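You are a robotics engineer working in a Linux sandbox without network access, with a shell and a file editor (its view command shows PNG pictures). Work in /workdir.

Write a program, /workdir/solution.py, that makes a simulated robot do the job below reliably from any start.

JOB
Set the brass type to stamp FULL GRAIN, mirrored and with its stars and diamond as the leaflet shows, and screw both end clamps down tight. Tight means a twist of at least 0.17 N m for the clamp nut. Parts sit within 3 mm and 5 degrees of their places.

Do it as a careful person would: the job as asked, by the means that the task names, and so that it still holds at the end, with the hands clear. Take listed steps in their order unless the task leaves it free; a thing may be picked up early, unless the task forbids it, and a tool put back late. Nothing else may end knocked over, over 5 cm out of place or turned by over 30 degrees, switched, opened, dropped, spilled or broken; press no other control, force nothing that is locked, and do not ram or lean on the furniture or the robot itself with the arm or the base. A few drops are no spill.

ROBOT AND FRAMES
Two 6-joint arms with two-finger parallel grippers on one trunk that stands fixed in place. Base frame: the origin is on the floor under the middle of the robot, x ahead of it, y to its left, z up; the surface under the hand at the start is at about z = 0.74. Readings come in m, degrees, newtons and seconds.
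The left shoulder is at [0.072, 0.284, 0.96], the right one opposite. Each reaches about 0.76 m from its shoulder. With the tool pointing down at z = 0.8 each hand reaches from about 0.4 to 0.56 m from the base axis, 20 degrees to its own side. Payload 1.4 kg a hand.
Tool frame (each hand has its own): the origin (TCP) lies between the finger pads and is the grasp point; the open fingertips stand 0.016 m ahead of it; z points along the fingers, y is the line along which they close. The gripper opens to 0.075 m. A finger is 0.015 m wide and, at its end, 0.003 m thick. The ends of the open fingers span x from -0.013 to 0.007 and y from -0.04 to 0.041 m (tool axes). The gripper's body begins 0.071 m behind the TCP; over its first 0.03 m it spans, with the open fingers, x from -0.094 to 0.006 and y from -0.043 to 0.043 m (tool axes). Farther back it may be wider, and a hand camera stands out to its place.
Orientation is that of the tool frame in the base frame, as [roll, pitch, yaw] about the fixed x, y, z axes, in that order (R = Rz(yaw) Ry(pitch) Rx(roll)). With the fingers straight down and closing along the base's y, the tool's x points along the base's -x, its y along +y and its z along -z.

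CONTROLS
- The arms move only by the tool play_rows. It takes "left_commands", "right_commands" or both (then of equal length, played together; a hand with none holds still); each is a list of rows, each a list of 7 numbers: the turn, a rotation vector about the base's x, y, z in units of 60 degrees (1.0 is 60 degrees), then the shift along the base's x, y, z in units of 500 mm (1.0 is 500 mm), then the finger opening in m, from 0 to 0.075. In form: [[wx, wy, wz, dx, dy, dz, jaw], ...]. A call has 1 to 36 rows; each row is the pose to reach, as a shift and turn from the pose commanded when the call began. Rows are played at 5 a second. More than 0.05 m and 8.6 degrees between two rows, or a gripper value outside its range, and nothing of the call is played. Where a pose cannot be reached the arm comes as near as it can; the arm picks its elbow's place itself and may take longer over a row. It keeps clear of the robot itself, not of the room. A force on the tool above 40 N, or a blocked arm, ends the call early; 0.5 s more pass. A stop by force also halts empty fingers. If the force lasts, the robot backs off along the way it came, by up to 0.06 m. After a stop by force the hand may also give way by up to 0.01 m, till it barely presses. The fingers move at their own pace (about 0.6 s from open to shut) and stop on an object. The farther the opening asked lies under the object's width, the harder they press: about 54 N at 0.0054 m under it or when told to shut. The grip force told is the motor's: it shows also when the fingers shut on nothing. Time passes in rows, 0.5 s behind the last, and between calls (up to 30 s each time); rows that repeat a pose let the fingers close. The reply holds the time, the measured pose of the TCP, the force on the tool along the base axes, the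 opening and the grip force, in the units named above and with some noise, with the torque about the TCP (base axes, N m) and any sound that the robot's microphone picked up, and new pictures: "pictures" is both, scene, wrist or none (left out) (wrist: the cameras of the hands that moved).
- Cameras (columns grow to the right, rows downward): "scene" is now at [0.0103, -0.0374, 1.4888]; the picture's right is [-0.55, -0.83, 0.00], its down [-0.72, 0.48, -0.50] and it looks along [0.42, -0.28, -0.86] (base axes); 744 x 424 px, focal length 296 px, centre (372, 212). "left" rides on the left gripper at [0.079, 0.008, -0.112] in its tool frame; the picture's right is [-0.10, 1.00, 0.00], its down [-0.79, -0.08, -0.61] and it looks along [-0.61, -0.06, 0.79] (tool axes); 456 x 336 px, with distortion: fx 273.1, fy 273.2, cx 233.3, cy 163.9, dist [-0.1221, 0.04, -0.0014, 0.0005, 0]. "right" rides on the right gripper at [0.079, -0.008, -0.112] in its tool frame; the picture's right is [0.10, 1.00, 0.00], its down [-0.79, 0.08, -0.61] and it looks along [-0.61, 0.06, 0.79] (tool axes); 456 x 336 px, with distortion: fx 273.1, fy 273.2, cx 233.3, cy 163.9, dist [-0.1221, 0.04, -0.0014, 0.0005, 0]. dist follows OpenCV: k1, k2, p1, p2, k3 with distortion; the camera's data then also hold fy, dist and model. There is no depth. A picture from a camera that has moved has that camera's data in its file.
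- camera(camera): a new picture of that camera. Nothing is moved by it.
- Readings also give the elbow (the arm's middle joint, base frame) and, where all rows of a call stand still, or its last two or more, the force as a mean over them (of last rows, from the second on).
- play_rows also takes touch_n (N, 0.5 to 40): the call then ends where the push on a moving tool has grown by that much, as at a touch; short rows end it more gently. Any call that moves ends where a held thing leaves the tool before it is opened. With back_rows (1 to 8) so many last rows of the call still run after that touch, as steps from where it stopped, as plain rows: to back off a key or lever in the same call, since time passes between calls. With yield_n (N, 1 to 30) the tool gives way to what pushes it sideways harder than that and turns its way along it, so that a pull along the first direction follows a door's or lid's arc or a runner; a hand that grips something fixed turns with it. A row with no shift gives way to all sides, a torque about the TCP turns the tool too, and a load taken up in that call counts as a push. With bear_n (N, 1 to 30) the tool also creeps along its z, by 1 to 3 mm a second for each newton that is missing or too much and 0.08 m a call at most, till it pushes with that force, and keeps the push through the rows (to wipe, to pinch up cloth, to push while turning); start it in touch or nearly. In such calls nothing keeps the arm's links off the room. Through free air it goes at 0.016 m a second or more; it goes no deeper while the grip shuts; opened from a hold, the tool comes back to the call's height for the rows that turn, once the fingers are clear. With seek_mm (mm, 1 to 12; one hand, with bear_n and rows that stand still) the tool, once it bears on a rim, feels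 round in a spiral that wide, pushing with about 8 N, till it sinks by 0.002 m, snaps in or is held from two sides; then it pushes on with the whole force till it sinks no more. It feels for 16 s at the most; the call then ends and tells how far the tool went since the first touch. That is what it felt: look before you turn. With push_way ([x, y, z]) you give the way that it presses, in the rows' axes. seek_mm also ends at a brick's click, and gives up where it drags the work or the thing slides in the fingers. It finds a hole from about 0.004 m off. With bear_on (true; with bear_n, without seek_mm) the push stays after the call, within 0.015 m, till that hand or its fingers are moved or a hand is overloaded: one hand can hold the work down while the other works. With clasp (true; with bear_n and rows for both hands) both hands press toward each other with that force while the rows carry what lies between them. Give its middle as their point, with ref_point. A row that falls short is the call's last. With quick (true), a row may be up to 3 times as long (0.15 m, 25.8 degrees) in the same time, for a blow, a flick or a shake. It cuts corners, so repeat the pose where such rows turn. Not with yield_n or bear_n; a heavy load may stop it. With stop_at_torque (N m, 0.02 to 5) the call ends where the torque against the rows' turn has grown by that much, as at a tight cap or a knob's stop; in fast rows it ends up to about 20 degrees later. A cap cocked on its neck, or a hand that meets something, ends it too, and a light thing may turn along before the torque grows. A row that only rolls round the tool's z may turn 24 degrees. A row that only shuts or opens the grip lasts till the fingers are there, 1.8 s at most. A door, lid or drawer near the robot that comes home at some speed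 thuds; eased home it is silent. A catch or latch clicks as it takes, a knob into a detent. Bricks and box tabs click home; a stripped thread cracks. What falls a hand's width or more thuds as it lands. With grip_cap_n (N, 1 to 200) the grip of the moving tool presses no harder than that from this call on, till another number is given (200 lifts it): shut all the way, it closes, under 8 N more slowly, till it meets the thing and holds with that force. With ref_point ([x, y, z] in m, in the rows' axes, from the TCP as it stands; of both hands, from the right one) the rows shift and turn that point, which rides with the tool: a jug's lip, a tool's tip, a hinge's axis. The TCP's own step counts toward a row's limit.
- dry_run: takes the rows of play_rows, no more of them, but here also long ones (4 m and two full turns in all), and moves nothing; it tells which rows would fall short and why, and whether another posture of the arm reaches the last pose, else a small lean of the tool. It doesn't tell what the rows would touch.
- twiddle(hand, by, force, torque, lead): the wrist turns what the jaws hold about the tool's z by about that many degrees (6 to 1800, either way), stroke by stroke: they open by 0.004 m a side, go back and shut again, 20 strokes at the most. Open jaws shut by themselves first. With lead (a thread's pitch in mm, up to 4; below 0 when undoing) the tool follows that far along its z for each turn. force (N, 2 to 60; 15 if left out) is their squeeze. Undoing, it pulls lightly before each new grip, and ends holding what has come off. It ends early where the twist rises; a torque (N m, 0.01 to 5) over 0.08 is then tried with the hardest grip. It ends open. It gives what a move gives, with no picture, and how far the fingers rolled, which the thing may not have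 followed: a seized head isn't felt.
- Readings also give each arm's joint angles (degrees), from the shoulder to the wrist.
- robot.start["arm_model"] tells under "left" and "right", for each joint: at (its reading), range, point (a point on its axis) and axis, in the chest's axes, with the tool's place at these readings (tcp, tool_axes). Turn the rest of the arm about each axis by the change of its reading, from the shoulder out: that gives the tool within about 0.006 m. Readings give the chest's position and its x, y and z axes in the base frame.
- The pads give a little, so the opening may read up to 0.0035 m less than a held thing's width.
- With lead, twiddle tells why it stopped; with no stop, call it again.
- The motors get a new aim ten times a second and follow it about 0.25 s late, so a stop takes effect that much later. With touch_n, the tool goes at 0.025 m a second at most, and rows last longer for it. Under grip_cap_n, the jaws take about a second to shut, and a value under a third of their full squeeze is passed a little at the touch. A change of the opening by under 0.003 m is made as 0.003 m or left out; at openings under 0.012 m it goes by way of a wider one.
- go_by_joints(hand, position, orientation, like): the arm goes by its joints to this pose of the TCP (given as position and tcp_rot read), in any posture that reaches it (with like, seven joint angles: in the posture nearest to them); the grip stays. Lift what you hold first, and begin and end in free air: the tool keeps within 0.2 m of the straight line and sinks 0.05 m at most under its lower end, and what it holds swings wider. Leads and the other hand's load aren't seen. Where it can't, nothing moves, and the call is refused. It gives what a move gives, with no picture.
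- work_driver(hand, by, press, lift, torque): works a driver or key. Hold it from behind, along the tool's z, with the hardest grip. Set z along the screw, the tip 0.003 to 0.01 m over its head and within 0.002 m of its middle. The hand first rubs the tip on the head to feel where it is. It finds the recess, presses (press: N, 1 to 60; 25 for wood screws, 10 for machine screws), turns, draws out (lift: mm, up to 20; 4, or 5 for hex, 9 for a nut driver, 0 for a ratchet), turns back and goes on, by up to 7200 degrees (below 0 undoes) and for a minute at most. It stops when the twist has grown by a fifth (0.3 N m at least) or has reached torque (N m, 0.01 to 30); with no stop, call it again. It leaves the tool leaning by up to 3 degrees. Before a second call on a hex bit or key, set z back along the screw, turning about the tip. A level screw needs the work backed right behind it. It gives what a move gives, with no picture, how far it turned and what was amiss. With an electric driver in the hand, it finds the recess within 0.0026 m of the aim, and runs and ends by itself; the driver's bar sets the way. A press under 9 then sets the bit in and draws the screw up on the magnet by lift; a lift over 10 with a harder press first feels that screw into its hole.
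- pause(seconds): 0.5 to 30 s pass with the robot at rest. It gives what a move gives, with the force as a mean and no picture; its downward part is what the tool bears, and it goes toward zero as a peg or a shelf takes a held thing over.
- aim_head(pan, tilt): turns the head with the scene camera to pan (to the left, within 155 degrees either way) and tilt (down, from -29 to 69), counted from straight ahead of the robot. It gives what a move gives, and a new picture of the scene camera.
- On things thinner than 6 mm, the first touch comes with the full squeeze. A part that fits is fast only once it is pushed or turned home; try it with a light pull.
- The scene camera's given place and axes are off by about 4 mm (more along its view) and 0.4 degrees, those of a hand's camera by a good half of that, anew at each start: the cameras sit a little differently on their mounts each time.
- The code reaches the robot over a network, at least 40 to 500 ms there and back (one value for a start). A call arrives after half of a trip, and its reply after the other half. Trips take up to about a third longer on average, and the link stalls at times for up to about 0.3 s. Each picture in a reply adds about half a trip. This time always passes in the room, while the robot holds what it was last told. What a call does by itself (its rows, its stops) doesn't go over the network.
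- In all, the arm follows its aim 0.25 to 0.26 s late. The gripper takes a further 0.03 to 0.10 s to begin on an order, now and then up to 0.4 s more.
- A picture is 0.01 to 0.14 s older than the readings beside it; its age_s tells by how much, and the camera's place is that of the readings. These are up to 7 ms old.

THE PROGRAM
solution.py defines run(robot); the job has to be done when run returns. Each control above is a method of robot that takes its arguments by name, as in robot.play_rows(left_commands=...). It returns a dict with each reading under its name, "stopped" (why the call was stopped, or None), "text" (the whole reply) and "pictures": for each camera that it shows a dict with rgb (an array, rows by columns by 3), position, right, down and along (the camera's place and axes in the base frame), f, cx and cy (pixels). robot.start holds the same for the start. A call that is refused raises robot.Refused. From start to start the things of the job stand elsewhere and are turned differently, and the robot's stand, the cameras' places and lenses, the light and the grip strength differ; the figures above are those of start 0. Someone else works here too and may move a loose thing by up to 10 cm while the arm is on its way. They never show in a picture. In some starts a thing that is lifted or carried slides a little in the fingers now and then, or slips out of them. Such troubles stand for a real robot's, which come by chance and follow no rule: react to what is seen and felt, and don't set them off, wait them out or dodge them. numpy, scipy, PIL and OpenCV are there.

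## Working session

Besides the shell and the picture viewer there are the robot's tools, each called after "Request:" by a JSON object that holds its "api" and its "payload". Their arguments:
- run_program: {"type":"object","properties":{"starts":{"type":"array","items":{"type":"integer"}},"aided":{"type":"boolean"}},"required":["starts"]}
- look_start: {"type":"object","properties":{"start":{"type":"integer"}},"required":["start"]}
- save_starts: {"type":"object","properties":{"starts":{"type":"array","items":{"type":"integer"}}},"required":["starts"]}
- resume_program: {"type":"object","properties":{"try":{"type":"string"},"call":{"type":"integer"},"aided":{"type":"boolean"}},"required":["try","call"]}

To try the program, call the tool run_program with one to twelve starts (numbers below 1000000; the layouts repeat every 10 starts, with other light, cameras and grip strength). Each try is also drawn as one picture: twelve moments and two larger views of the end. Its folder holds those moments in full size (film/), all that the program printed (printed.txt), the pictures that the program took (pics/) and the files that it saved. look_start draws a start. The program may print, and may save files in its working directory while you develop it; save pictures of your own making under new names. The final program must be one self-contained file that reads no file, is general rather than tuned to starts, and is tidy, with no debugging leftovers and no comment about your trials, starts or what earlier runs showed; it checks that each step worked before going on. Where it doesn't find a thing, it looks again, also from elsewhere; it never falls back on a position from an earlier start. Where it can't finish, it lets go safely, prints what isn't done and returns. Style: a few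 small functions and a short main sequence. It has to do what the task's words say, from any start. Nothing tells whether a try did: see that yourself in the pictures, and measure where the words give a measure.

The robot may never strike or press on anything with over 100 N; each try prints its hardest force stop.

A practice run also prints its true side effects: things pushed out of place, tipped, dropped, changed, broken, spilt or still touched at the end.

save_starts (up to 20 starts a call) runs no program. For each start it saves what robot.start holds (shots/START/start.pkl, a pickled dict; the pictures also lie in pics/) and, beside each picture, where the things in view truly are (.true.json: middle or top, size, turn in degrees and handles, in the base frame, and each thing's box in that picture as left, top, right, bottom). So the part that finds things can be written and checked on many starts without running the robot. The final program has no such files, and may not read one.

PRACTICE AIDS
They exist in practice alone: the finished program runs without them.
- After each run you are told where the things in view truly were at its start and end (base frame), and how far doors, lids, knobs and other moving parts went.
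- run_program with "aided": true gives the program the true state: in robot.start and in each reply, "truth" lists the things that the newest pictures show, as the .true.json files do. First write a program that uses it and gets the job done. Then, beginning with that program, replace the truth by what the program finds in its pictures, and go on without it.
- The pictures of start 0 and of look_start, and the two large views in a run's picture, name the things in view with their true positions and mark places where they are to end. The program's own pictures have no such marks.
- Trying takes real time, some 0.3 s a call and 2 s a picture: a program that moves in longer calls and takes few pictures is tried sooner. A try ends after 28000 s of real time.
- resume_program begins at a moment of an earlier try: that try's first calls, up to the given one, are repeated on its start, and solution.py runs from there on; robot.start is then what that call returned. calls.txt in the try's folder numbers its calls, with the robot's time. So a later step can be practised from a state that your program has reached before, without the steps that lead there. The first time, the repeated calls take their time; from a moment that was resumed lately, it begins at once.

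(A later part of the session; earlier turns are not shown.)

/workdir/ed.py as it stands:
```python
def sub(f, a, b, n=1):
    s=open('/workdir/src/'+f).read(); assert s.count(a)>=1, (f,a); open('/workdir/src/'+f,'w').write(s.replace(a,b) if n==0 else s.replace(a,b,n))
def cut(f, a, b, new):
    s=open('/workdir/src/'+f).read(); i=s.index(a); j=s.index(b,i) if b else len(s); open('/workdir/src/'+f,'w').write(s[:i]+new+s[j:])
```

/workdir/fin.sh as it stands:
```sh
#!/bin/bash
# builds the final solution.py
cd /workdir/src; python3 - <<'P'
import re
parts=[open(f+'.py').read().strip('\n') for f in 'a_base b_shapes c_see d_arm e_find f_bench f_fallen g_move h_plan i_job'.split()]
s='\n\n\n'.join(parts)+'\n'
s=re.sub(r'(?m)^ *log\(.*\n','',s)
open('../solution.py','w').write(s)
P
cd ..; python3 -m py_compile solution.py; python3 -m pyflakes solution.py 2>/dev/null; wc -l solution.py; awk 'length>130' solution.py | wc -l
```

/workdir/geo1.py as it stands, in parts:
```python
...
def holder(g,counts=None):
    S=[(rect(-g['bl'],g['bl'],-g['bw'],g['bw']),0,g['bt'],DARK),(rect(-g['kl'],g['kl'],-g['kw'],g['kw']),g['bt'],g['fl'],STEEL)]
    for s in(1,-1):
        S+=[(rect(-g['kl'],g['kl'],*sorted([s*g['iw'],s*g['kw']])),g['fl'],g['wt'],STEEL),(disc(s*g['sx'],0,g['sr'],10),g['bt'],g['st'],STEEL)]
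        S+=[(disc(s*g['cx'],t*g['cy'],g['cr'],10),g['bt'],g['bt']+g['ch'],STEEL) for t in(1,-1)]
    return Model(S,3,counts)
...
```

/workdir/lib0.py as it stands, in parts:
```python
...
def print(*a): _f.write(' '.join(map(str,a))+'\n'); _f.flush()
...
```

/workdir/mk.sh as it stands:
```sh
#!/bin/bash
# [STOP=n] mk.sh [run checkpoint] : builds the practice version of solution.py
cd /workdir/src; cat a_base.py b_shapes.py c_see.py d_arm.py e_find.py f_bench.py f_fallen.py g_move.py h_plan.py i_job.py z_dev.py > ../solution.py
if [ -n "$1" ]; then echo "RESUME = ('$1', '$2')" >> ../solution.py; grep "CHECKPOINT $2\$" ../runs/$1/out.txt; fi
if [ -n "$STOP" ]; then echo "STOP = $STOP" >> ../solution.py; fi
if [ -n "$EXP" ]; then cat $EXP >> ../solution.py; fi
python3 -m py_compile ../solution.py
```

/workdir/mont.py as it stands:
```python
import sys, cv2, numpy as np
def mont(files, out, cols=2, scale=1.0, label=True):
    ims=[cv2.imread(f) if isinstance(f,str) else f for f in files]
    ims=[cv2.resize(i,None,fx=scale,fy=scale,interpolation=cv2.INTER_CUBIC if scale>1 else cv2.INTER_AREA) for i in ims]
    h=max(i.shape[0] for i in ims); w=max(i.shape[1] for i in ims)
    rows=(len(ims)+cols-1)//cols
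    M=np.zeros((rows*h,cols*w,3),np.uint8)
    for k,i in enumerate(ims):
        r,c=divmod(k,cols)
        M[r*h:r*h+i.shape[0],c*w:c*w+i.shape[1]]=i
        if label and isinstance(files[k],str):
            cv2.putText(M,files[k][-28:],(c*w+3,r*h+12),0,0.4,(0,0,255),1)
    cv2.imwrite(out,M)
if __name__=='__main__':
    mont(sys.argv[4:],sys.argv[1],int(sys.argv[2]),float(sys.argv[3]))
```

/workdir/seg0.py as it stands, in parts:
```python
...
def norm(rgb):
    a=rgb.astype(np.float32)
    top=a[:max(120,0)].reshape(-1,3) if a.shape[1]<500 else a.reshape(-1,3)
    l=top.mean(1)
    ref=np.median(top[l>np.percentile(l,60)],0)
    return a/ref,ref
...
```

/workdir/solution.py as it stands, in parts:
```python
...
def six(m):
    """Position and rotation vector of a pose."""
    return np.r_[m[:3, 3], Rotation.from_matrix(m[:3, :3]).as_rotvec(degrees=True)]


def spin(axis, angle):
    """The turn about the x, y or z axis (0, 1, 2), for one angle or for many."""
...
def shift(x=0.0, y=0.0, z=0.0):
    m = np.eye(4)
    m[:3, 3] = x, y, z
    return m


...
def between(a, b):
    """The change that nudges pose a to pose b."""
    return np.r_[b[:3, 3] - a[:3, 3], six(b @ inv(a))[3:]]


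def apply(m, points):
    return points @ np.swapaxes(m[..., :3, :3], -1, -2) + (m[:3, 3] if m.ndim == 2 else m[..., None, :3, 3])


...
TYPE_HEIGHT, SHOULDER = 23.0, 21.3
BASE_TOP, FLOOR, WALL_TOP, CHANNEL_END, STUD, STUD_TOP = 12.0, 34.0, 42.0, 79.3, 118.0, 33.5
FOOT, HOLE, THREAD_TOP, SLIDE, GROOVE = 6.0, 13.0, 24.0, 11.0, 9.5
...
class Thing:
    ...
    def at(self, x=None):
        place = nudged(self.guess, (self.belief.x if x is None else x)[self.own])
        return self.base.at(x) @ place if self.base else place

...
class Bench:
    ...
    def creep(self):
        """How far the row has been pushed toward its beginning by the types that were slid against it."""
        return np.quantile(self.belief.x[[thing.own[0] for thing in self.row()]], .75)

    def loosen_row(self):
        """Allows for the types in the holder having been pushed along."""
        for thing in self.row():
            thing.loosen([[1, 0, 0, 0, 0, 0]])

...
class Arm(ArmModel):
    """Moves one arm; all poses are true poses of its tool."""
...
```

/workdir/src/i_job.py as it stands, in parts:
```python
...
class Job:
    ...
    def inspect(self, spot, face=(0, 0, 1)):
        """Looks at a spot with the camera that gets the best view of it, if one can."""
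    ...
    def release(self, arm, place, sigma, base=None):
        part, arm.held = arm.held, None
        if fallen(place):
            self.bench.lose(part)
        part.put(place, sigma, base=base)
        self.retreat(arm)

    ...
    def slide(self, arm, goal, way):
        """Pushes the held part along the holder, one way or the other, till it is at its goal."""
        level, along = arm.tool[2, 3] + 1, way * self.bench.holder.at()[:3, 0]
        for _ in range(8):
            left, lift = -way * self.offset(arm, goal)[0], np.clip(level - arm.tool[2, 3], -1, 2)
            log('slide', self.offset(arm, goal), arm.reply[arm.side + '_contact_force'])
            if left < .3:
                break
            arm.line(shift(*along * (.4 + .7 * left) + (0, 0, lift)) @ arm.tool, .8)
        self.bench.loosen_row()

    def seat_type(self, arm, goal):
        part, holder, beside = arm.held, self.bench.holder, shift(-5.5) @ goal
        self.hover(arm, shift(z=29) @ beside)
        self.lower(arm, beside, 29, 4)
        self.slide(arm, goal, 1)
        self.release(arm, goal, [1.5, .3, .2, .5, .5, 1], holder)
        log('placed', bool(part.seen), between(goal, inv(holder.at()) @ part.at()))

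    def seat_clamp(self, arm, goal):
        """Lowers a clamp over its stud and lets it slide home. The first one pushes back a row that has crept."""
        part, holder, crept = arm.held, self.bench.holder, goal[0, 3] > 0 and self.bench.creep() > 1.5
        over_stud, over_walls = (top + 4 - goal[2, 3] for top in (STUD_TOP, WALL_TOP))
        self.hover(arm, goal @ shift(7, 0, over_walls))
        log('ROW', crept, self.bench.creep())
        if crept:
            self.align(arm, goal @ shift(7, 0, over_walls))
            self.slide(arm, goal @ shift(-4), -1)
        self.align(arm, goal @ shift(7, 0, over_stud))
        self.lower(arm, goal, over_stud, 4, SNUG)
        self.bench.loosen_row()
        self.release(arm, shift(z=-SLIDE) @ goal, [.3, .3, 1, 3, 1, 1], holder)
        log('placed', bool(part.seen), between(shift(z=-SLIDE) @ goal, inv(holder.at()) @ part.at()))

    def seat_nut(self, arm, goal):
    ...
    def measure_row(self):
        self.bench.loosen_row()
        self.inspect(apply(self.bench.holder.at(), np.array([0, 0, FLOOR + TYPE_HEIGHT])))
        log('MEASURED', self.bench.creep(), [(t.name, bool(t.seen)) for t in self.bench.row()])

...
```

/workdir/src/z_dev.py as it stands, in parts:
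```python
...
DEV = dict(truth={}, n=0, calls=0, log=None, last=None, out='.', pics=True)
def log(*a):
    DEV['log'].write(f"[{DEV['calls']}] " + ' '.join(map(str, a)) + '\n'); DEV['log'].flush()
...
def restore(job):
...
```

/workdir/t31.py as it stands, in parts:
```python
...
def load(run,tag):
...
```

```bash
cd /workdir; python3 - <<'E'
from ed import *
sub('i_job.py','''        self.bench.loosen_row()
        self.inspect(apply(self.bench.holder.at(), np.array([0, 0, FLOOR + TYPE_HEIGHT])))
''','''        """Looks at the types in the holder from above and in front, where a shift along it shows best."""
        top = self.bench.holder.at() @ shift(z=FLOOR + TYPE_HEIGHT) @ spin(0, 20)
        self.bench.loosen_row()
        self.inspect(top[:3, 3], .75 * top[:3, 2])
''')
sub('i_job.py','''        part, holder, beside = arm.held, self.bench.holder, shift(-5.5) @ goal
''','''        beside = shift(-5.5) @ goal
''')
sub('i_job.py','''        self.release(arm, goal, [1.5, .3, .2, .5, .5, 1], holder)
        log('placed', bool(part.seen), between(goal, inv(holder.at()) @ part.at()))
''','''        self.release(arm, goal, [1.5, .3, .2, .5, .5, 1], self.bench.holder)
''')
sub('i_job.py','''        part, holder, crept = arm.held, self.bench.holder, goal[0, 3] > 0 and self.bench.creep() > 1.5
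''','''        crept = goal[0, 3] > 0 and self.bench.creep() > 1.5
''')
sub('i_job.py','''        self.release(arm, shift(z=-SLIDE) @ goal, [.3, .3, 1, 3, 1, 1], holder)
        log('placed', bool(part.seen), between(shift(z=-SLIDE) @ goal, inv(holder.at()) @ part.at()))
''','''        self.release(arm, shift(z=-SLIDE) @ goal, [.3, .3, 1, 3, 1, 1], self.bench.holder)
''')
E
./mk.sh; cat > t72.py <<'E'
import sys,types,pickle,numpy as np,os,glob
m=types.ModuleType('S'); sys.modules['S']=m; exec(compile(open('/workdir/solution.py').read(),'s.py','exec'),m.__dict__)
os.makedirs('/tmp/t72',exist_ok=True); m.DEV['out']='/tmp/t72'; m.DEV['log']=open('/dev/null','w')
run=sys.argv[1]
calls=pickle.load(open(f'runs/{run}/calls.pkl','rb'))
n=pickle.load(open(f'runs/{run}/ck12.pkl','rb'))[-1]
class R:
    start=[c[2] for c in calls[:n+1] if 'right_position' in c[2]][-1]
m.RESUME=(run,'12')
job=m.Job(R()); m.restore(job)
m.Arm.travel=lambda a,t: print(run,'travel',a.side,m.six(m.inv(job.bench.holder.at())@t@a.nominal_mount)[:3], (lambda p:(p[:,:2]/p[:,2:]).round(2).tolist())(m.apply(m.inv(t@a.nominal_mount)@job.bench.holder.at(),np.array([[78,0,57.],[0,0,57],[-78,0,57]]))))
m.Arm.look=lambda a: None
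job.measure_row()
E
for r in 010 121 232 343 454 565 676 787 898 909; do python3 t72.py 083_start11$r & done; wait
```

```text
083_start11787 travel left [  5.43   3.89 226.87] [[0.35, 0.04], [-0.0, -0.25], [-0.39, -0.58]]
083_start11676 travel left [ -2.94  -6.25 226.86] [[-0.18, -0.76], [0.0, -0.25], [0.15, 0.17]]
083_start11454 travel right [ 32.81 -11.04 223.44] [[-0.24, -0.78], [0.0, -0.25], [0.17, 0.11]]
083_start11343 travel left [ 41.48 -73.73 204.46] [[-0.73, -0.87], [-0.35, -0.25], [-0.14, 0.09]]
083_start11121 travel left [  6.26   2.05 226.87] [[0.42, -0.05], [-0.0, -0.25], [-0.44, -0.46]]
083_start11010 travel right [ -4.44   5.69 226.85] [[0.3, -0.68], [0.0, -0.25], [-0.25, 0.12]]
083_start11232 travel left [  6.25   2.09 226.87] [[0.42, -0.05], [-0.0, -0.25], [-0.44, -0.46]]
083_start11565 travel left [  5.54   3.99 226.86] [[0.34, 0.04], [0.0, -0.25], [-0.39, -0.58]]
083_start11909 travel left [  5.55   3.89 226.86] [[0.34, 0.05], [0.0, -0.25], [-0.38, -0.58]]
083_start11898 travel left [  6.15   2.02 226.88] [[0.42, -0.06], [0.0, -0.25], [-0.44, -0.46]]
```

```bash
cd /workdir; ./fin.sh; cp -r src old/src_084; cp solution.py old/final084.py; awk 'length>120' solution.py; sed -n '/    def slide/,/    def seat_nut/p;/    def measure_row/,$p' solution.py
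```

```text
1942 solution.py
0
    def slide(self, arm, goal, way):
        """Pushes the held part along the holder, one way or the other, till it is at its goal."""
        level, along = arm.tool[2, 3] + 1, way * self.bench.holder.at()[:3, 0]
        for _ in range(8):
            left, lift = -way * self.offset(arm, goal)[0], np.clip(level - arm.tool[2, 3], -1, 2)
            if left < .3:
                break
            arm.line(shift(*along * (.4 + .7 * left) + (0, 0, lift)) @ arm.tool, .8)
        self.bench.loosen_row()

    def seat_type(self, arm, goal):
        beside = shift(-5.5) @ goal
        self.hover(arm, shift(z=29) @ beside)
        self.lower(arm, beside, 29, 4)
        self.slide(arm, goal, 1)
        self.release(arm, goal, [1.5, .3, .2, .5, .5, 1], self.bench.holder)

    def seat_clamp(self, arm, goal):
        """Lowers a clamp over its stud and lets it slide home. The first one pushes back a row that has crept."""
        crept = goal[0, 3] > 0 and self.bench.creep() > 1.5
        over_stud, over_walls = (top + 4 - goal[2, 3] for top in (STUD_TOP, WALL_TOP))
        self.hover(arm, goal @ shift(7, 0, over_walls))
        if crept:
            self.align(arm, goal @ shift(7, 0, over_walls))
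            self.slide(arm, goal @ shift(-4), -1)
        self.align(arm, goal @ shift(7, 0, over_stud))
        self.lower(arm, goal, over_stud, 4, SNUG)
        self.bench.loosen_row()
        self.release(arm, shift(z=-SLIDE) @ goal, [.3, .3, 1, 3, 1, 1], self.bench.holder)

    def seat_nut(self, arm, goal):
    def measure_row(self):
        """Looks at the types in the holder from above and in front, where a shift along it shows best."""
        top = self.bench.holder.at() @ shift(z=FLOOR + TYPE_HEIGHT) @ spin(0, 20)
        self.bench.loosen_row()
        self.inspect(top[:3, 3], .75 * top[:3, 2])

    def fit_part(self, name, goal):
        if name == 'clamp':
            self.measure_row()
        if not self.seated(name, goal):
            {'clamp': self.seat_clamp, 'nut': self.seat_nut}.get(name, self.seat_type)(*self.fetch(name, goal))
        for part in self.seated(name, goal):
            if name == 'nut':
                self.tighten(part)
            else:
                self.confirm(part)

    def proofread(self):
        """Makes sure that every part is still in its place."""
        unseen = [name for name, goal in steps() if not any(map(self.sees, self.seated(name, goal)))]
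        amiss = unseen or [name for name, goal in steps() if not self.seated(name, goal, 3)]
        if amiss:
            raise Hopeless(f'{", ".join(amiss)} not seen in place at the last look')


def steps():
    """The parts in their order, with their places in the holder's frame."""
    widths = np.array([TYPES[name][0] + GAP for name in TEXT])
    for name, x in zip(TEXT, (widths.sum() + widths) / 2 - widths.cumsum()):
        yield name, shift(x, 0, FLOOR)
    for end in 0, 180:
        yield 'clamp', spin(2, end) @ shift(STUD - HOLE, 0, BASE_TOP + SLIDE)
    for end in 0, 180:
        yield 'nut', spin(2, end) @ shift(STUD, 0, BASE_TOP + FOOT)


def run(robot):
    job, todo = Job(robot), list(steps())
    try:
        job.attempt(job.prepare)
        while todo:
            job.attempt(job.fit_part, *todo[0])
            del todo[0]
        job.attempt(job.proofread)
    except Hopeless as reason:
        print(f'Not finished: {reason}. Still to be fitted: {[name for name, _ in todo]}.')
    try:
        job.attempt(job.recover)
        job.attempt(job.park)
    except Hopeless as reason:
        print(f'The hands are not parked: {reason}.')
```

Request:
{"api": "run_program", "payload": {"starts": [12010,12121,12232,12343,12454,12565,12676,12787,12898,12909]}}

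```text
start 12010: the program ran to its end; ended at 2146 s after 936 calls; force stops 0; side effects: none; picture: runs/084_start12010/film.png
truly, at the start (base frame, m): star type middle [0.466, -0.489, 0.752], turned 50.0 degrees; letter f type middle [0.455, -0.358, 0.752], turned -21.0 degrees; letter u type middle [0.447, -0.411, 0.752], turned 26.0 degrees; letter l type middle [0.528, -0.453, 0.752], turned 178.0 degrees; diamond type middle [0.567, -0.426, 0.752], turned 19.0 degrees; letter g type middle [0.512, -0.384, 0.752], turned 122.0 degrees; letter r type middle [0.284, -0.656, 0.752], turned 58.0 degrees; letter a type middle [0.45, -0.192, 0.752], turned -11.0 degrees; letter i type middle [0.541, -0.32, 0.752], turned 4.0 degrees; letter n type middle [0.305, -0.292, 0.752], turned 91.0 degrees; star type middle [0.391, -0.585, 0.752], turned 142.0 degrees; end clamp middle [0.519, -0.038, 0.757], turned 89.0 degrees; end clamp middle [0.606, -0.112, 0.757], turned 107.0 degrees; clamp nut middle [0.602, -0.238, 0.751], turned 23.0 degrees; clamp nut middle [0.563, -0.283, 0.751], turned 113.0 degrees; letter o type middle [0.25, -0.44, 0.761], turned -135.0 degrees
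truly, at the end (base frame, m): star type middle [0.476, -0.259, 0.786], turned 45.0 degrees; letter f type middle [0.382, -0.354, 0.786], turned -135.0 degrees; letter u type middle [0.391, -0.344, 0.786], turned -135.0 degrees; letter l type middle [0.411, -0.325, 0.786], turned -135.0 degrees; letter l type middle [0.401, -0.334, 0.786], turned -135.0 degrees; diamond type middle [0.419, -0.317, 0.786], turned 45.0 degrees; letter g type middle [0.427, -0.308, 0.786], turned -135.0 degrees; letter r type middle [0.438, -0.298, 0.786], turned -135.0 degrees; letter a type middle [0.45, -0.286, 0.786], turned -135.0 degrees; letter i type middle [0.458, -0.277, 0.786], turned 45.0 degrees; letter n type middle [0.466, -0.269, 0.786], turned -135.0 degrees; star type middle [0.373, -0.363, 0.786], turned -135.0 degrees; end clamp middle [0.499, -0.237, 0.769], turned 45.0 degrees; end clamp middle [0.35, -0.385, 0.769], turned -134.0 degrees; clamp nut middle [0.507, -0.228, 0.769], turned 55.0 degrees; clamp nut middle [0.341, -0.394, 0.769], turned -35.0 degrees

start 12121: the program ran to its end; ended at 2247 s after 1026 calls; force stops 0; side effects: none; picture: runs/084_start12121/film.png
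truly, at the start (base frame, m): star type middle [0.559, 0.121, 0.752], turned 118.0 degrees; letter f type middle [0.428, -0.053, 0.752], turned 165.0 degrees; letter u type middle [0.369, -0.027, 0.752], turned -67.0 degrees; letter l type middle [0.479, -0.405, 0.752], turned 83.0 degrees; letter l type middle [0.624, -0.21, 0.752], turned 116.0 degrees; diamond type middle [0.603, -0.175, 0.752], turned 95.0 degrees; letter g type middle [0.409, -0.403, 0.752], turned -113.0 degrees; letter r type middle [0.388, 0.117, 0.752], turned 91.0 degrees; letter a type middle [0.37, 0.048, 0.752], turned -52.0 degrees; letter i type middle [0.281, -0.154, 0.752], turned 62.0 degrees; letter n type middle [0.571, 0.009, 0.752], turned 63.0 degrees; star type middle [0.551, -0.079, 0.752], turned 126.0 degrees; end clamp middle [0.36, 0.261, 0.757], turned -14.0 degrees; end clamp middle [0.625, -0.045, 0.757], turned -169.0 degrees; clamp nut middle [0.448, 0.222, 0.751], turned -60.0 degrees; clamp nut middle [0.626, -0.124, 0.751], turned -42.0 degrees
truly, at the end (base frame, m): star type middle [0.47, 0.103, 0.786], turned 90.0 degrees; letter f type middle [0.47, -0.029, 0.786], turned -90.0 degrees; letter u type middle [0.47, -0.016, 0.786], turned -90.0 degrees; letter l type middle [0.47, -0.002, 0.786], turned -90.0 degrees; letter l type middle [0.47, 0.011, 0.786], turned -90.0 degrees; diamond type middle [0.47, 0.022, 0.786], turned -90.0 degrees; letter g type middle [0.47, 0.034, 0.786], turned -91.0 degrees; letter r type middle [0.47, 0.05, 0.786], turned -90.0 degrees; letter a type middle [0.47, 0.066, 0.786], turned -90.0 degrees; letter i type middle [0.47, 0.078, 0.786], turned 90.0 degrees; letter n type middle [0.47, 0.089, 0.786], turned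 90.0 degrees; star type middle [0.47, -0.043, 0.786], turned 90.0 degrees; end clamp middle [0.47, 0.135, 0.769], turned 90.0 degrees; end clamp middle [0.471, -0.076, 0.769], turned -90.0 degrees; clamp nut middle [0.47, 0.147, 0.769], turned 12.0 degrees; clamp nut middle [0.47, -0.088, 0.769], turned -150.0 degrees

start 12232: the program ran to its end; ended at 2526 s after 1041 calls; force stops 0; side effects: none; picture: runs/084_start12232/film.png
truly, at the start (base frame, m): star type middle [0.617, 0.07, 0.752], turned -69.0 degrees; letter f type middle [0.567, 0.049, 0.752], turned -22.0 degrees; letter u type middle [0.634, -0.067, 0.752], turned 11.0 degrees; letter l type middle [0.534, -0.048, 0.752], turned 121.0 degrees; letter l type middle [0.639, -0.223, 0.752], turned 54.0 degrees; diamond type middle [0.395, -0.156, 0.752], turned -178.0 degrees; letter g type middle [0.561, -0.107, 0.752], turned -55.0 degrees; letter r type middle [0.385, -0.069, 0.752], turned 10.0 degrees; letter a type middle [0.615, -0.304, 0.752], turned -70.0 degrees; letter i type middle [0.366, -0.326, 0.752], turned 149.0 degrees; letter n type middle [0.253, -0.238, 0.752], turned 97.0 degrees; star type middle [0.364, -0.234, 0.752], turned -142.0 degrees; end clamp middle [0.461, 0.164, 0.757], turned -34.0 degrees; end clamp middle [0.538, 0.127, 0.757], turned -68.0 degrees; clamp nut middle [0.394, 0.274, 0.751], turned -112.0 degrees; clamp nut middle [0.33, 0.05, 0.751], turned -140.0 degrees
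truly, at the end (base frame, m): star type middle [0.47, 0.052, 0.786], turned -90.0 degrees; letter f type middle [0.47, -0.08, 0.786], turned -90.0 degrees; letter u type middle [0.47, -0.066, 0.786], turned -90.0 degrees; letter l type middle [0.47, -0.052, 0.786], turned -90.0 degrees; letter l type middle [0.47, -0.039, 0.786], turned -90.0 degrees; diamond type middle [0.47, -0.028, 0.786], turned -90.0 degrees; letter g type middle [0.47, -0.016, 0.786], turned -90.0 degrees; letter r type middle [0.47, -0.001, 0.786], turned -90.0 degrees; letter a type middle [0.47, 0.015, 0.786], turned -90.0 degrees; letter i type middle [0.47, 0.027, 0.786], turned -90.0 degrees; letter n type middle [0.47, 0.038, 0.786], turned 90.0 degrees; star type middle [0.47, -0.093, 0.786], turned -90.0 degrees; end clamp middle [0.469, 0.085, 0.769], turned 90.0 degrees; end clamp middle [0.469, -0.125, 0.769], turned -90.0 degrees; clamp nut middle [0.47, 0.097, 0.769], turned -46.0 degrees; clamp nut middle [0.47, -0.138, 0.769], turned 114.0 degrees

start 12343: the program ran to its end; ended at 2144 s after 1051 calls; force stops 0; side effects: none; picture: runs/084_start12343/film.png
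truly, at the start (base frame, m): star type middle [0.611, 0.107, 0.752], turned -45.0 degrees; letter f type middle [0.353, -0.252, 0.752], turned 140.0 degrees; letter u type middle [0.353, -0.18, 0.752], turned 128.0 degrees; letter l type middle [0.416, 0.015, 0.752], turned 135.0 degrees; letter l type middle [0.597, 0.032, 0.752], turned -156.0 degrees; diamond type middle [0.493, -0.338, 0.752], turned -80.0 degrees; letter g type middle [0.336, -0.067, 0.752], turned 25.0 degrees; letter r type middle [0.567, -0.033, 0.752], turned 8.0 degrees; letter a type middle [0.694, -0.236, 0.752], turned -83.0 degrees; letter i type middle [0.672, -0.297, 0.752], turned 120.0 degrees; letter n type middle [0.695, -0.074, 0.752], turned 55.0 degrees; star type middle [0.646, -0.003, 0.752], turned 96.0 degrees; end clamp middle [0.466, 0.336, 0.757], turned -126.0 degrees; end clamp middle [0.429, 0.173, 0.757], turned -151.0 degrees; clamp nut middle [0.449, 0.067, 0.751], turned -95.0 degrees; clamp nut middle [0.465, 0.253, 0.751], turned 9.0 degrees
truly, at the end (base frame, m): star type middle [0.52, -0.042, 0.786], turned -90.0 degrees; letter f type middle [0.52, -0.029, 0.786], turned -90.0 degrees; letter u type middle [0.52, -0.016, 0.786], turned -90.0 degrees; letter l type middle [0.52, -0.002, 0.786], turned -90.0 degrees; letter l type middle [0.52, 0.011, 0.786], turned -90.0 degrees; diamond type middle [0.52, 0.022, 0.786], turned 90.0 degrees; letter g type middle [0.52, 0.034, 0.786], turned -90.0 degrees; letter r type middle [0.52, 0.05, 0.786], turned -90.0 degrees; letter a type middle [0.52, 0.066, 0.786], turned -90.0 degrees; letter i type middle [0.52, 0.078, 0.786], turned -90.0 degrees; letter n type middle [0.52, 0.09, 0.786], turned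 -90.0 degrees; star type middle [0.52, 0.103, 0.786], turned -90.0 degrees; end clamp middle [0.52, 0.135, 0.769], turned 91.0 degrees; end clamp middle [0.52, -0.075, 0.769], turned -90.0 degrees; clamp nut middle [0.52, -0.088, 0.769], turned -158.0 degrees; clamp nut middle [0.52, 0.147, 0.769], turned 80.0 degrees

start 12454: the program ran to its end; ended at 1898 s after 931 calls; force stops 0; side effects: none; picture: runs/084_start12454/film.png
truly, at the start (base frame, m): star type middle [0.085, -0.542, 0.752], turned 28.0 degrees; letter u type middle [0.354, -0.408, 0.752], turned -67.0 degrees; letter l type middle [0.354, -0.194, 0.752], turned -22.0 degrees; letter l type middle [0.243, -0.213, 0.752], turned 112.0 degrees; diamond type middle [0.359, -0.516, 0.752], turned 163.0 degrees; letter g type middle [0.428, -0.475, 0.752], turned 60.0 degrees; letter r type middle [0.564, -0.356, 0.752], turned -86.0 degrees; letter a type middle [0.284, -0.299, 0.752], turned -139.0 degrees; letter i type middle [0.231, -0.33, 0.752], turned 40.0 degrees; star type middle [0.223, -0.166, 0.752], turned 174.0 degrees; end clamp middle [0.656, -0.111, 0.757], turned 43.0 degrees; end clamp middle [0.445, -0.354, 0.757], turned -3.0 degrees; clamp nut middle [0.5, -0.294, 0.751], turned -175.0 degrees; clamp nut middle [0.51, -0.098, 0.751], turned 47.0 degrees; letter o type middle [0.19, -0.401, 0.761], turned -133.0 degrees; letter e type middle [0.28, -0.485, 0.761], turned -133.0 degrees
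truly, at the end (base frame, m): star type middle [0.441, -0.224, 0.786], turned -135.0 degrees; letter f type middle [0.347, -0.318, 0.786], turned -135.0 degrees; letter u type middle [0.356, -0.308, 0.786], turned -135.0 degrees; letter l type middle [0.375, -0.289, 0.786], turned -135.0 degrees; letter l type middle [0.366, -0.299, 0.786], turned -135.0 degrees; diamond type middle [0.383, -0.281, 0.786], turned -135.0 degrees; letter g type middle [0.392, -0.273, 0.786], turned -135.0 degrees; letter r type middle [0.403, -0.262, 0.786], turned -135.0 degrees; letter a type middle [0.415, -0.25, 0.786], turned -135.0 degrees; letter i type middle [0.424, -0.242, 0.786], turned 45.0 degrees; letter n type middle [0.431, -0.233, 0.786], turned 45.0 degrees; star type middle [0.338, -0.327, 0.786], turned -135.0 degrees; end clamp middle [0.463, -0.202, 0.769], turned 45.0 degrees; end clamp middle [0.315, -0.349, 0.769], turned -135.0 degrees; clamp nut middle [0.306, -0.359, 0.769], turned 37.0 degrees; clamp nut middle [0.472, -0.193, 0.769], turned 75.0 degrees

start 12565: the program ran to its end; ended at 2412 s after 932 calls; force stops 0; side effects: none; picture: runs/084_start12565/film.png
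truly, at the start (base frame, m): letter f type middle [0.618, -0.285, 0.752], turned -20.0 degrees; letter u type middle [0.27, -0.109, 0.752], turned 11.0 degrees; letter l type middle [0.354, -0.109, 0.752], turned 88.0 degrees; letter l type middle [0.544, -0.336, 0.752], turned -155.0 degrees; diamond type middle [0.389, -0.007, 0.752], turned 54.0 degrees; letter g type middle [0.547, 0.012, 0.752], turned -124.0 degrees; letter r type middle [0.619, 0.003, 0.752], turned 175.0 degrees; letter a type middle [0.4, -0.073, 0.752], turned -89.0 degrees; letter i type middle [0.364, -0.229, 0.752], turned 123.0 degrees; letter n type middle [0.374, -0.281, 0.752], turned 146.0 degrees; star type middle [0.623, -0.237, 0.752], turned 78.0 degrees; end clamp middle [0.463, 0.262, 0.757], turned 162.0 degrees; end clamp middle [0.591, 0.08, 0.757], turned -66.0 degrees; clamp nut middle [0.393, 0.079, 0.751], turned -24.0 degrees; clamp nut middle [0.318, -0.032, 0.751], turned 54.0 degrees; letter o type middle [0.438, -0.184, 0.761], turned -90.0 degrees
truly, at the end (base frame, m): star type middle [0.47, -0.042, 0.786], turned 90.0 degrees; letter f type middle [0.47, -0.029, 0.786], turned -90.0 degrees; letter u type middle [0.47, -0.016, 0.786], turned -90.0 degrees; letter l type middle [0.47, 0.011, 0.786], turned -90.0 degrees; letter l type middle [0.47, -0.002, 0.786], turned -90.0 degrees; diamond type middle [0.47, 0.022, 0.786], turned 90.0 degrees; letter g type middle [0.47, 0.034, 0.786], turned -90.0 degrees; letter r type middle [0.47, 0.05, 0.786], turned -90.0 degrees; letter a type middle [0.47, 0.065, 0.786], turned -90.0 degrees; letter i type middle [0.47, 0.077, 0.786], turned 89.0 degrees; letter n type middle [0.47, 0.089, 0.786], turned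 -91.0 degrees; star type middle [0.47, 0.102, 0.786], turned -90.0 degrees; end clamp middle [0.47, 0.135, 0.769], turned 90.0 degrees; end clamp middle [0.47, -0.076, 0.769], turned -90.0 degrees; clamp nut middle [0.47, 0.147, 0.769], turned 47.0 degrees; clamp nut middle [0.47, -0.088, 0.769], turned -56.0 degrees

start 12676: the program ran to its end; ended at 2192 s after 1019 calls; force stops 0; side effects: none; picture: runs/084_start12676/film.png
truly, at the start (base frame, m): star type middle [0.617, 0.022, 0.752], turned 5.0 degrees; letter f type middle [0.567, -0.01, 0.752], turned 24.0 degrees; letter u type middle [0.617, -0.244, 0.752], turned 112.0 degrees; letter l type middle [0.541, 0.094, 0.752], turned 119.0 degrees; letter l type middle [0.39, 0.083, 0.752], turned 138.0 degrees; diamond type middle [0.532, 0.18, 0.752], turned 112.0 degrees; letter g type middle [0.386, -0.068, 0.752], turned -100.0 degrees; letter r type middle [0.624, -0.142, 0.752], turned -31.0 degrees; letter a type middle [0.512, -0.093, 0.752], turned -153.0 degrees; letter i type middle [0.72, -0.214, 0.752], turned -80.0 degrees; letter n type middle [0.25, -0.224, 0.752], turned -4.0 degrees; star type middle [0.366, -0.349, 0.752], turned 36.0 degrees; end clamp middle [0.369, 0.193, 0.757], turned -89.0 degrees; end clamp middle [0.625, -0.044, 0.757], turned 97.0 degrees; clamp nut middle [0.379, -0.018, 0.751], turned 162.0 degrees; clamp nut middle [0.522, 0.237, 0.751], turned 141.0 degrees
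truly, at the end (base frame, m): star type middle [0.47, 0.103, 0.786], turned -90.0 degrees; letter f type middle [0.47, -0.028, 0.786], turned -90.0 degrees; letter u type middle [0.47, -0.015, 0.786], turned -90.0 degrees; letter l type middle [0.47, -0.001, 0.786], turned -90.0 degrees; letter l type middle [0.47, 0.012, 0.786], turned -90.0 degrees; diamond type middle [0.47, 0.023, 0.786], turned 90.0 degrees; letter g type middle [0.47, 0.035, 0.786], turned -90.0 degrees; letter r type middle [0.47, 0.05, 0.786], turned -90.0 degrees; letter a type middle [0.47, 0.066, 0.786], turned -90.0 degrees; letter i type middle [0.47, 0.078, 0.786], turned -90.0 degrees; letter n type middle [0.47, 0.089, 0.786], turned -90.0 degrees; star type middle [0.47, -0.041, 0.786], turned 89.0 degrees; end clamp middle [0.47, 0.135, 0.769], turned 90.0 degrees; end clamp middle [0.471, -0.075, 0.769], turned -90.0 degrees; clamp nut middle [0.47, -0.088, 0.769], turned 56.0 degrees; clamp nut middle [0.47, 0.147, 0.769], turned -143.0 degrees

start 12787: the program ran to its end; ended at 2375 s after 1081 calls; force stops 0; side effects: none; picture: runs/084_start12787/film.png
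truly, at the start (base frame, m): star type middle [0.594, -0.141, 0.752], turned -39.0 degrees; letter f type middle [0.64, -0.09, 0.752], turned 145.0 degrees; letter u type middle [0.345, -0.205, 0.752], turned 112.0 degrees; letter l type middle [0.612, 0.055, 0.752], turned 159.0 degrees; letter l type middle [0.382, 0.011, 0.752], turned 171.0 degrees; diamond type middle [0.532, -0.013, 0.752], turned -3.0 degrees; letter g type middle [0.531, -0.163, 0.752], turned -172.0 degrees; letter r type middle [0.331, -0.087, 0.752], turned -87.0 degrees; letter a type middle [0.482, -0.142, 0.752], turned 73.0 degrees; letter i type middle [0.33, -0.167, 0.752], turned -115.0 degrees; letter n type middle [0.31, 0.011, 0.752], turned 154.0 degrees; star type middle [0.409, -0.104, 0.752], turned -111.0 degrees; end clamp middle [0.504, 0.288, 0.757], turned 83.0 degrees; end clamp middle [0.584, 0.118, 0.757], turned -163.0 degrees; clamp nut middle [0.275, 0.117, 0.751], turned 62.0 degrees; clamp nut middle [0.553, 0.22, 0.751], turned -44.0 degrees
truly, at the end (base frame, m): star type middle [0.47, -0.043, 0.786], turned 90.0 degrees; letter f type middle [0.47, -0.03, 0.786], turned -90.0 degrees; letter u type middle [0.47, -0.017, 0.786], turned -90.0 degrees; letter l type middle [0.47, 0.01, 0.786], turned -90.0 degrees; letter l type middle [0.47, -0.003, 0.786], turned -90.0 degrees; diamond type middle [0.47, 0.021, 0.786], turned -90.0 degrees; letter g type middle [0.47, 0.033, 0.786], turned -90.0 degrees; letter r type middle [0.47, 0.048, 0.786], turned -90.0 degrees; letter a type middle [0.47, 0.064, 0.786], turned -90.0 degrees; letter i type middle [0.47, 0.077, 0.786], turned -90.0 degrees; letter n type middle [0.47, 0.09, 0.786], turned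 90.0 degrees; star type middle [0.47, 0.103, 0.786], turned -90.0 degrees; end clamp middle [0.47, -0.075, 0.769], turned -90.0 degrees; end clamp middle [0.47, 0.135, 0.769], turned 90.0 degrees; clamp nut middle [0.47, -0.088, 0.769], turned -31.0 degrees; clamp nut middle [0.47, 0.147, 0.769], turned -72.0 degrees

start 12898: the program ran to its end; ended at 2174 s after 1030 calls; force stops 0; side effects: none; picture: runs/084_start12898/film.png
truly, at the start (base frame, m): star type middle [0.644, -0.081, 0.752], turned -28.0 degrees; letter f type middle [0.389, -0.01, 0.752], turned 156.0 degrees; letter u type middle [0.534, -0.035, 0.752], turned 103.0 degrees; letter l type middle [0.566, 0.192, 0.752], turned 153.0 degrees; letter l type middle [0.73, -0.244, 0.752], turned 118.0 degrees; diamond type middle [0.374, -0.223, 0.752], turned 24.0 degrees; letter g type middle [0.565, 0.009, 0.752], turned 46.0 degrees; letter r type middle [0.512, -0.39, 0.752], turned 53.0 degrees; letter a type middle [0.67, -0.124, 0.752], turned -3.0 degrees; letter i type middle [0.378, -0.356, 0.752], turned -178.0 degrees; letter n type middle [0.584, -0.324, 0.752], turned -143.0 degrees; star type middle [0.339, -0.111, 0.752], turned -118.0 degrees; end clamp middle [0.365, -0.053, 0.757], turned 10.0 degrees; end clamp middle [0.57, 0.082, 0.757], turned 68.0 degrees; clamp nut middle [0.628, 0.078, 0.751], turned -68.0 degrees; clamp nut middle [0.395, 0.052, 0.751], turned -172.0 degrees
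truly, at the end (base frame, m): star type middle [0.47, 0.103, 0.786], turned 90.0 degrees; letter f type middle [0.47, -0.03, 0.786], turned -90.0 degrees; letter u type middle [0.47, -0.016, 0.786], turned -90.0 degrees; letter l type middle [0.47, -0.003, 0.786], turned -90.0 degrees; letter l type middle [0.47, 0.011, 0.786], turned -90.0 degrees; diamond type middle [0.47, 0.023, 0.786], turned 90.0 degrees; letter g type middle [0.47, 0.035, 0.786], turned -90.0 degrees; letter r type middle [0.47, 0.05, 0.786], turned -90.0 degrees; letter a type middle [0.47, 0.066, 0.786], turned -90.0 degrees; letter i type middle [0.47, 0.078, 0.786], turned -90.0 degrees; letter n type middle [0.47, 0.089, 0.786], turned -90.0 degrees; star type middle [0.47, -0.042, 0.786], turned -91.0 degrees; end clamp middle [0.47, -0.076, 0.769], turned -90.0 degrees; end clamp middle [0.47, 0.135, 0.769], turned 90.0 degrees; clamp nut middle [0.47, -0.088, 0.769], turned -177.0 degrees; clamp nut middle [0.47, 0.147, 0.769], turned -100.0 degrees

start 12909: the program ran to its end; ended at 1985 s after 937 calls; force stops 0; side effects: none; picture: runs/084_start12909/film.png
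truly, at the start (base frame, m): star type middle [0.613, -0.129, 0.752], turned 134.0 degrees; letter f type middle [0.381, -0.212, 0.752], turned -94.0 degrees; letter l type middle [0.354, -0.114, 0.752], turned -10.0 degrees; letter l type middle [0.538, -0.357, 0.752], turned -114.0 degrees; diamond type middle [0.621, 0.113, 0.752], turned 149.0 degrees; letter g type middle [0.572, 0.042, 0.752], turned -166.0 degrees; letter r type middle [0.636, -0.18, 0.752], turned -79.0 degrees; letter a type middle [0.333, -0.014, 0.752], turned -124.0 degrees; letter i type middle [0.49, -0.348, 0.752], turned 121.0 degrees; letter n type middle [0.546, -0.057, 0.752], turned 66.0 degrees; end clamp middle [0.427, 0.336, 0.757], turned -90.0 degrees; end clamp middle [0.505, 0.272, 0.757], turned -61.0 degrees; clamp nut middle [0.596, 0.179, 0.751], turned -20.0 degrees; clamp nut middle [0.398, 0.14, 0.751], turned -130.0 degrees; letter o type middle [0.438, -0.184, 0.761], turned -90.0 degrees; type board middle [0.5, -0.215, 0.746], turned -90.0 degrees
truly, at the end (base frame, m): star type middle [0.47, 0.102, 0.786], turned -90.0 degrees; letter f type middle [0.47, -0.03, 0.786], turned -90.0 degrees; letter u type middle [0.47, -0.016, 0.786], turned -90.0 degrees; letter l type middle [0.47, 0.011, 0.786], turned -90.0 degrees; letter l type middle [0.47, -0.003, 0.786], turned -90.0 degrees; diamond type middle [0.47, 0.022, 0.786], turned 90.0 degrees; letter g type middle [0.47, 0.034, 0.786], turned -90.0 degrees; letter r type middle [0.47, 0.05, 0.786], turned -90.0 degrees; letter a type middle [0.47, 0.065, 0.786], turned -90.0 degrees; letter i type middle [0.47, 0.077, 0.786], turned -90.0 degrees; letter n type middle [0.47, 0.089, 0.786], turned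 90.0 degrees; star type middle [0.47, -0.042, 0.786], turned 90.0 degrees; end clamp middle [0.47, 0.134, 0.769], turned 90.0 degrees; end clamp middle [0.47, -0.076, 0.769], turned -90.0 degrees; clamp nut middle [0.47, 0.147, 0.769], turned 52.0 degrees; clamp nut middle [0.47, -0.088, 0.769], turned 121.0 degrees
```

```bash
cd /workdir; cat > t73.py <<'E'
import numpy as np
goal=np.array([72.6,59.9,46.2,32.5,19.3,8.1,-4.1,-19.8,-36.0,-48.2,-59.4,-72.6])
R={
12010:([(373,-363),(382,-354),(391,-344),(401,-334),(411,-325),(419,-317),(427,-308),(438,-298),(450,-286),(458,-277),(466,-269),(476,-259)],(341,-394),(507,-228)),
12454:([(338,-327),(347,-318),(356,-308),(366,-299),(375,-289),(383,-281),(392,-273),(403,-262),(415,-250),(424,-242),(431,-233),(441,-224)],(306,-359),(472,-193))}
for s,x,ys,a,b in [(12121,470,[-43,-29,-16,-2,11,22,34,50,66,78,89,103],-88,147),(12232,470,[-93,-80,-66,-52,-39,-28,-16,-1,15,27,38,52],-138,97),
 (12343,520,[-42,-29,-16,-2,11,22,34,50,66,78,90,103],-88,147),(12565,470,[-42,-29,-16,-2,11,22,34,50,65,77,89,102],-88,147),
 (12676,470,[-41,-28,-15,-1,12,23,35,50,66,78,89,103],-88,147),(12787,470,[-43,-30,-17,-3,10,21,33,48,64,77,90,103],-88,147),
 (12898,470,[-42,-30,-16,-3,11,23,35,50,66,78,89,103],-88,147),(12909,470,[-42,-30,-16,-3,11,22,34,50,65,77,89,102],-88,147)]:
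    R[s]=([(x,y) for y in ys],(x,a),(x,b))
for s,(p,a,b) in sorted(R.items()):
    p,a,b=map(np.array,(p,a,b)); u=(a-b)/np.linalg.norm(a-b); d=p-(a+b)/2
    print(s,'along max',abs(d@u-goal).max().round(1),'across max',abs(d@[u[1],-u[0]]).max().round(1))
E
python3 t73.py; for r in runs/084_start*; do echo $r "printed: [$(cat $r/printed.txt)]"; done; ls runs/084_start12010; head -5 runs/084_start12010/calls.txt | cut -c1-300; tail -3 runs/084_start12010/calls.txt | cut -c1-300; cmp solution.py runs/084_start12010/solution.py && echo same
```

```text
12010 along max 0.9 across max 0.7
12121 along max 1.4 across max 0.0
12232 along max 1.0 across max 0.0
12343 along max 1.4 across max 0.0
12454 along max 0.9 across max 0.7
12565 along max 1.4 across max 0.0
12676 along max 2.4 across max 0.0
12787 along max 1.5 across max 0.0
12898 along max 1.6 across max 0.0
12909 along max 1.1 across max 0.0
runs/084_start12010 printed: []
runs/084_start12121 printed: []
runs/084_start12232 printed: []
runs/084_start12343 printed: []
runs/084_start12454 printed: []
runs/084_start12565 printed: []
runs/084_start12676 printed: []
runs/084_start12787 printed: []
runs/084_start12898 printed: []
runs/084_start12909 printed: []
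calls.txt
film
film.png
pics
printed.txt
solution.py
1 1.8 s play_rows
2 3.6 s pause
3 7.1 s play_rows
4 9.0 s pause
5 9.4 s camera
934 2142.7 s play_rows
935 2143.7 s play_rows
936 2145.6 s pause
same
```

View /workdir/runs/084_start12787/film.png

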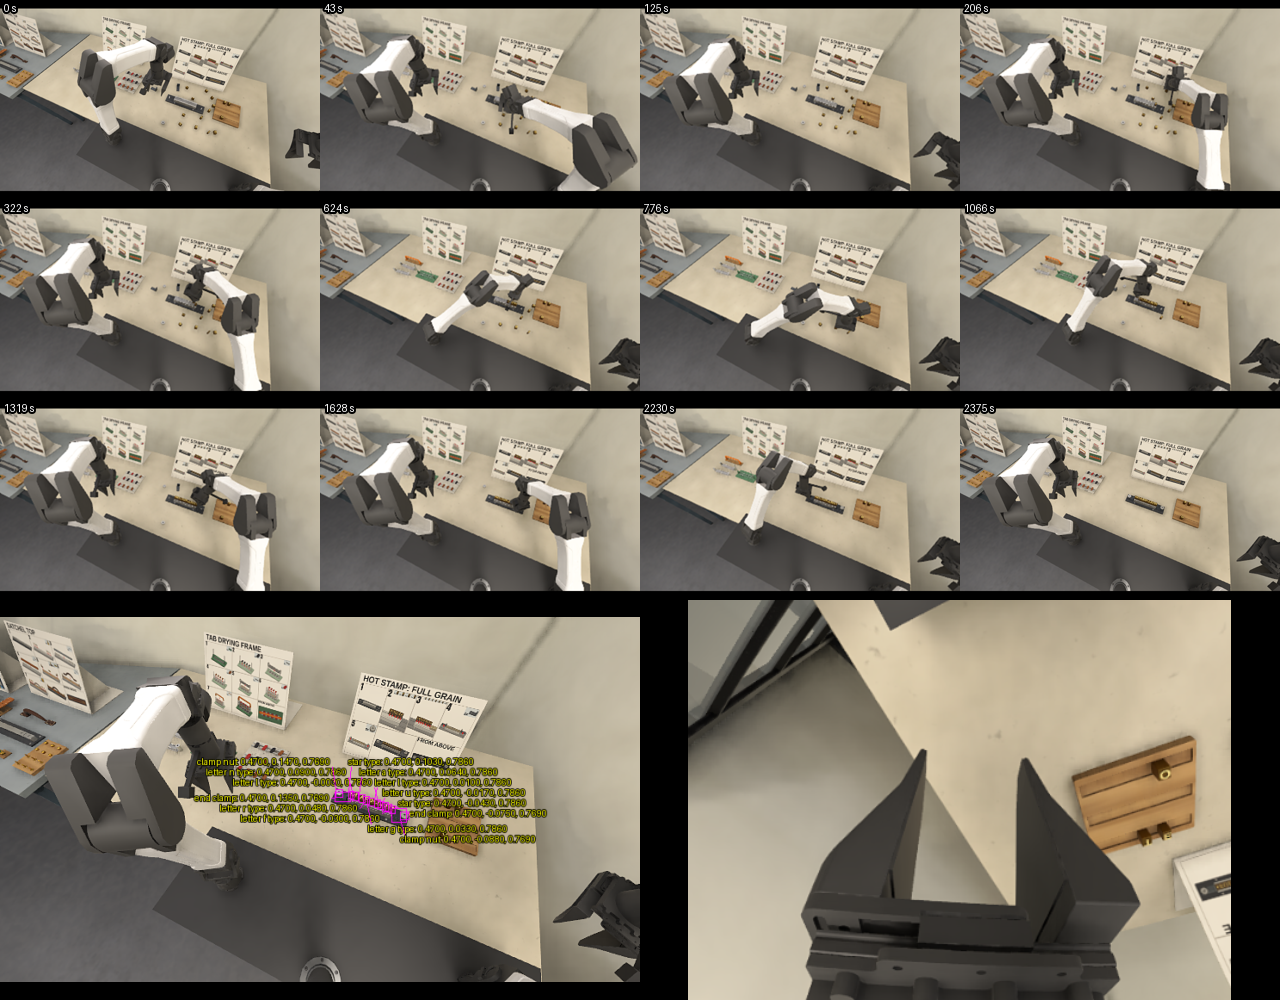

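```bash
cd /workdir; cat runs/084_start*/calls.txt | awk '{ $1="";$2="";$3=""; print }' | sort | uniq -c; STOP=14 ./mk.sh 083_start11787 12; sed -n 529,533p runs/083_start11787/calls.txt
```

```text
   2457    camera
   1008    pause
   6519    play_rows
[531] CHECKPOINT 12
529 1085.6 s play_rows
530 1087.0 s play_rows
531 1087.0 s camera
532 1092.4 s play_rows
533 1093.9 s pause
```

Request:
{"api": "resume_program", "payload": {"try": "083_start11787", "call": 531}}

```text
start 11787: the program ran to its end; ended at 1344 s after 124 calls; force stops 0; side effects: none; picture: runs/085_start11787/film.png
truly, at the start (base frame, m): star type middle [0.594, -0.141, 0.752], turned -39.0 degrees; letter f type middle [0.64, -0.09, 0.752], turned 145.0 degrees; letter u type middle [0.345, -0.205, 0.752], turned 112.0 degrees; letter l type middle [0.612, 0.055, 0.752], turned 159.0 degrees; letter l type middle [0.382, 0.011, 0.752], turned 171.0 degrees; diamond type middle [0.532, -0.012, 0.752], turned -3.0 degrees; letter g type middle [0.531, -0.162, 0.752], turned -172.0 degrees; letter r type middle [0.331, -0.087, 0.752], turned -87.0 degrees; letter a type middle [0.482, -0.142, 0.752], turned 73.0 degrees; letter i type middle [0.33, -0.167, 0.752], turned -115.0 degrees; letter n type middle [0.31, 0.011, 0.752], turned 154.0 degrees; star type middle [0.409, -0.103, 0.752], turned -111.0 degrees; end clamp middle [0.504, 0.288, 0.757], turned 83.0 degrees; end clamp middle [0.584, 0.118, 0.757], turned -163.0 degrees; clamp nut middle [0.275, 0.117, 0.751], turned 62.0 degrees; clamp nut middle [0.553, 0.22, 0.751], turned -44.0 degrees
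truly, at the end (base frame, m): star type middle [0.47, -0.042, 0.786], turned 90.0 degrees; letter f type middle [0.47, -0.03, 0.786], turned -90.0 degrees; letter u type middle [0.47, -0.016, 0.786], turned -90.0 degrees; letter l type middle [0.47, -0.002, 0.786], turned -90.0 degrees; letter l type middle [0.47, 0.011, 0.786], turned -90.0 degrees; diamond type middle [0.47, 0.022, 0.786], turned -90.0 degrees; letter g type middle [0.47, 0.034, 0.786], turned -90.0 degrees; letter r type middle [0.47, 0.049, 0.786], turned -90.0 degrees; letter a type middle [0.47, 0.065, 0.786], turned -90.0 degrees; letter i type middle [0.47, 0.077, 0.786], turned -90.0 degrees; letter n type middle [0.47, 0.088, 0.786], turned 89.0 degrees; star type middle [0.47, 0.102, 0.786], turned -91.0 degrees; end clamp middle [0.47, -0.075, 0.769], turned -91.0 degrees; end clamp middle [0.47, 0.135, 0.769], turned 90.0 degrees; clamp nut middle [0.275, 0.117, 0.751], turned 62.0 degrees; clamp nut middle [0.553, 0.22, 0.751], turned -44.0 degrees
 if tag == STOP: raise KeyError('stop')
                    ^^^^^^^^^^^^^^^^^^^^^^
KeyError: 'stop'
```

```bash
cd /workdir; grep -E "MEASURED|ROW|slide|TROUBLE|down|CHECKPOINT" runs/085_start11787/out.txt | cut -c1-110; ./fin.sh; cmp solution.py runs/084_start12010/solution.py && echo "solution.py is the clean build that was run"; grep -c "open(\|pickle\|truth'\]" solution.py
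python3 - <<'E'
import glob
from mont import mont
fs=[]
for r in sorted(glob.glob('/workdir/runs/084_start*')):
    p=sorted(glob.glob(r+'/pics/*.png'),key=lambda f:int(f.split('/')[-1].split('_')[0]))
    fs.append(p[-1])
mont(fs,'/workdir/v/a.png',4,1.0)
E
```

```text
[531] CHECKPOINT 12
[536] MEASURED 2.7832121686266618 [('U', True), ('I', True), ('star', True), ('G', True), ('A', True), ('L', F
[556] set down [-0.39 -0.3  -2.    0.25  0.15  0.15]
[580] ROW True 3.2106859571556763
[581] slide [10.66  0.64 25.18  0.06  0.05  0.55] [-3.5, -1.3, -0.8]
[582] slide [ 3.25  1.74 26.97  0.15  0.08  0.96] [-0.1, -0.7, -0.1]
[583] slide [ 3.05  0.98 26.39 -0.14 -0.2   0.93] [-1.8, -2.7, 0.3]
[584] slide [ 2.65  0.47 26.18 -0.16 -0.68  0.81] [-3.5, -2.2, -1.6]
[585] slide [ 0.91  0.88 26.06 -0.18 -0.77  0.71] [-2.6, -3.4, -0.4]
[586] slide [ 0.31  0.76 26.26 -0.18 -0.76  0.71] [-3.2, -2.9, -0.6]
[587] slide [ 0.25  0.5  26.39 -0.09 -0.86  0.69] [-0.2, -1.4, -0.5]
[598] down [ 1.65  0.48  8.01 -0.01 -0.    0.03] [-1.2, -0.6, 3.0]
[608] down [-0.31 -1.28 -5.76  0.1  -0.3   0.19] [-0.1, -0.7, 0.8]
[611] CHECKPOINT 13
[616] MEASURED 2.707838651389345 [('U', True), ('I', True), ('star', True), ('G', True), ('A', True), ('L', Tr
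[639] ROW False 2.5492838564046263
[652] down [ 0.22 -0.6  -5.81 -0.13 -0.07 -0.21] [-3.6, 1.6, 3.2]
[655] CHECKPOINT 14
1942 solution.py
0
solution.py is the clean build that was run
0
```

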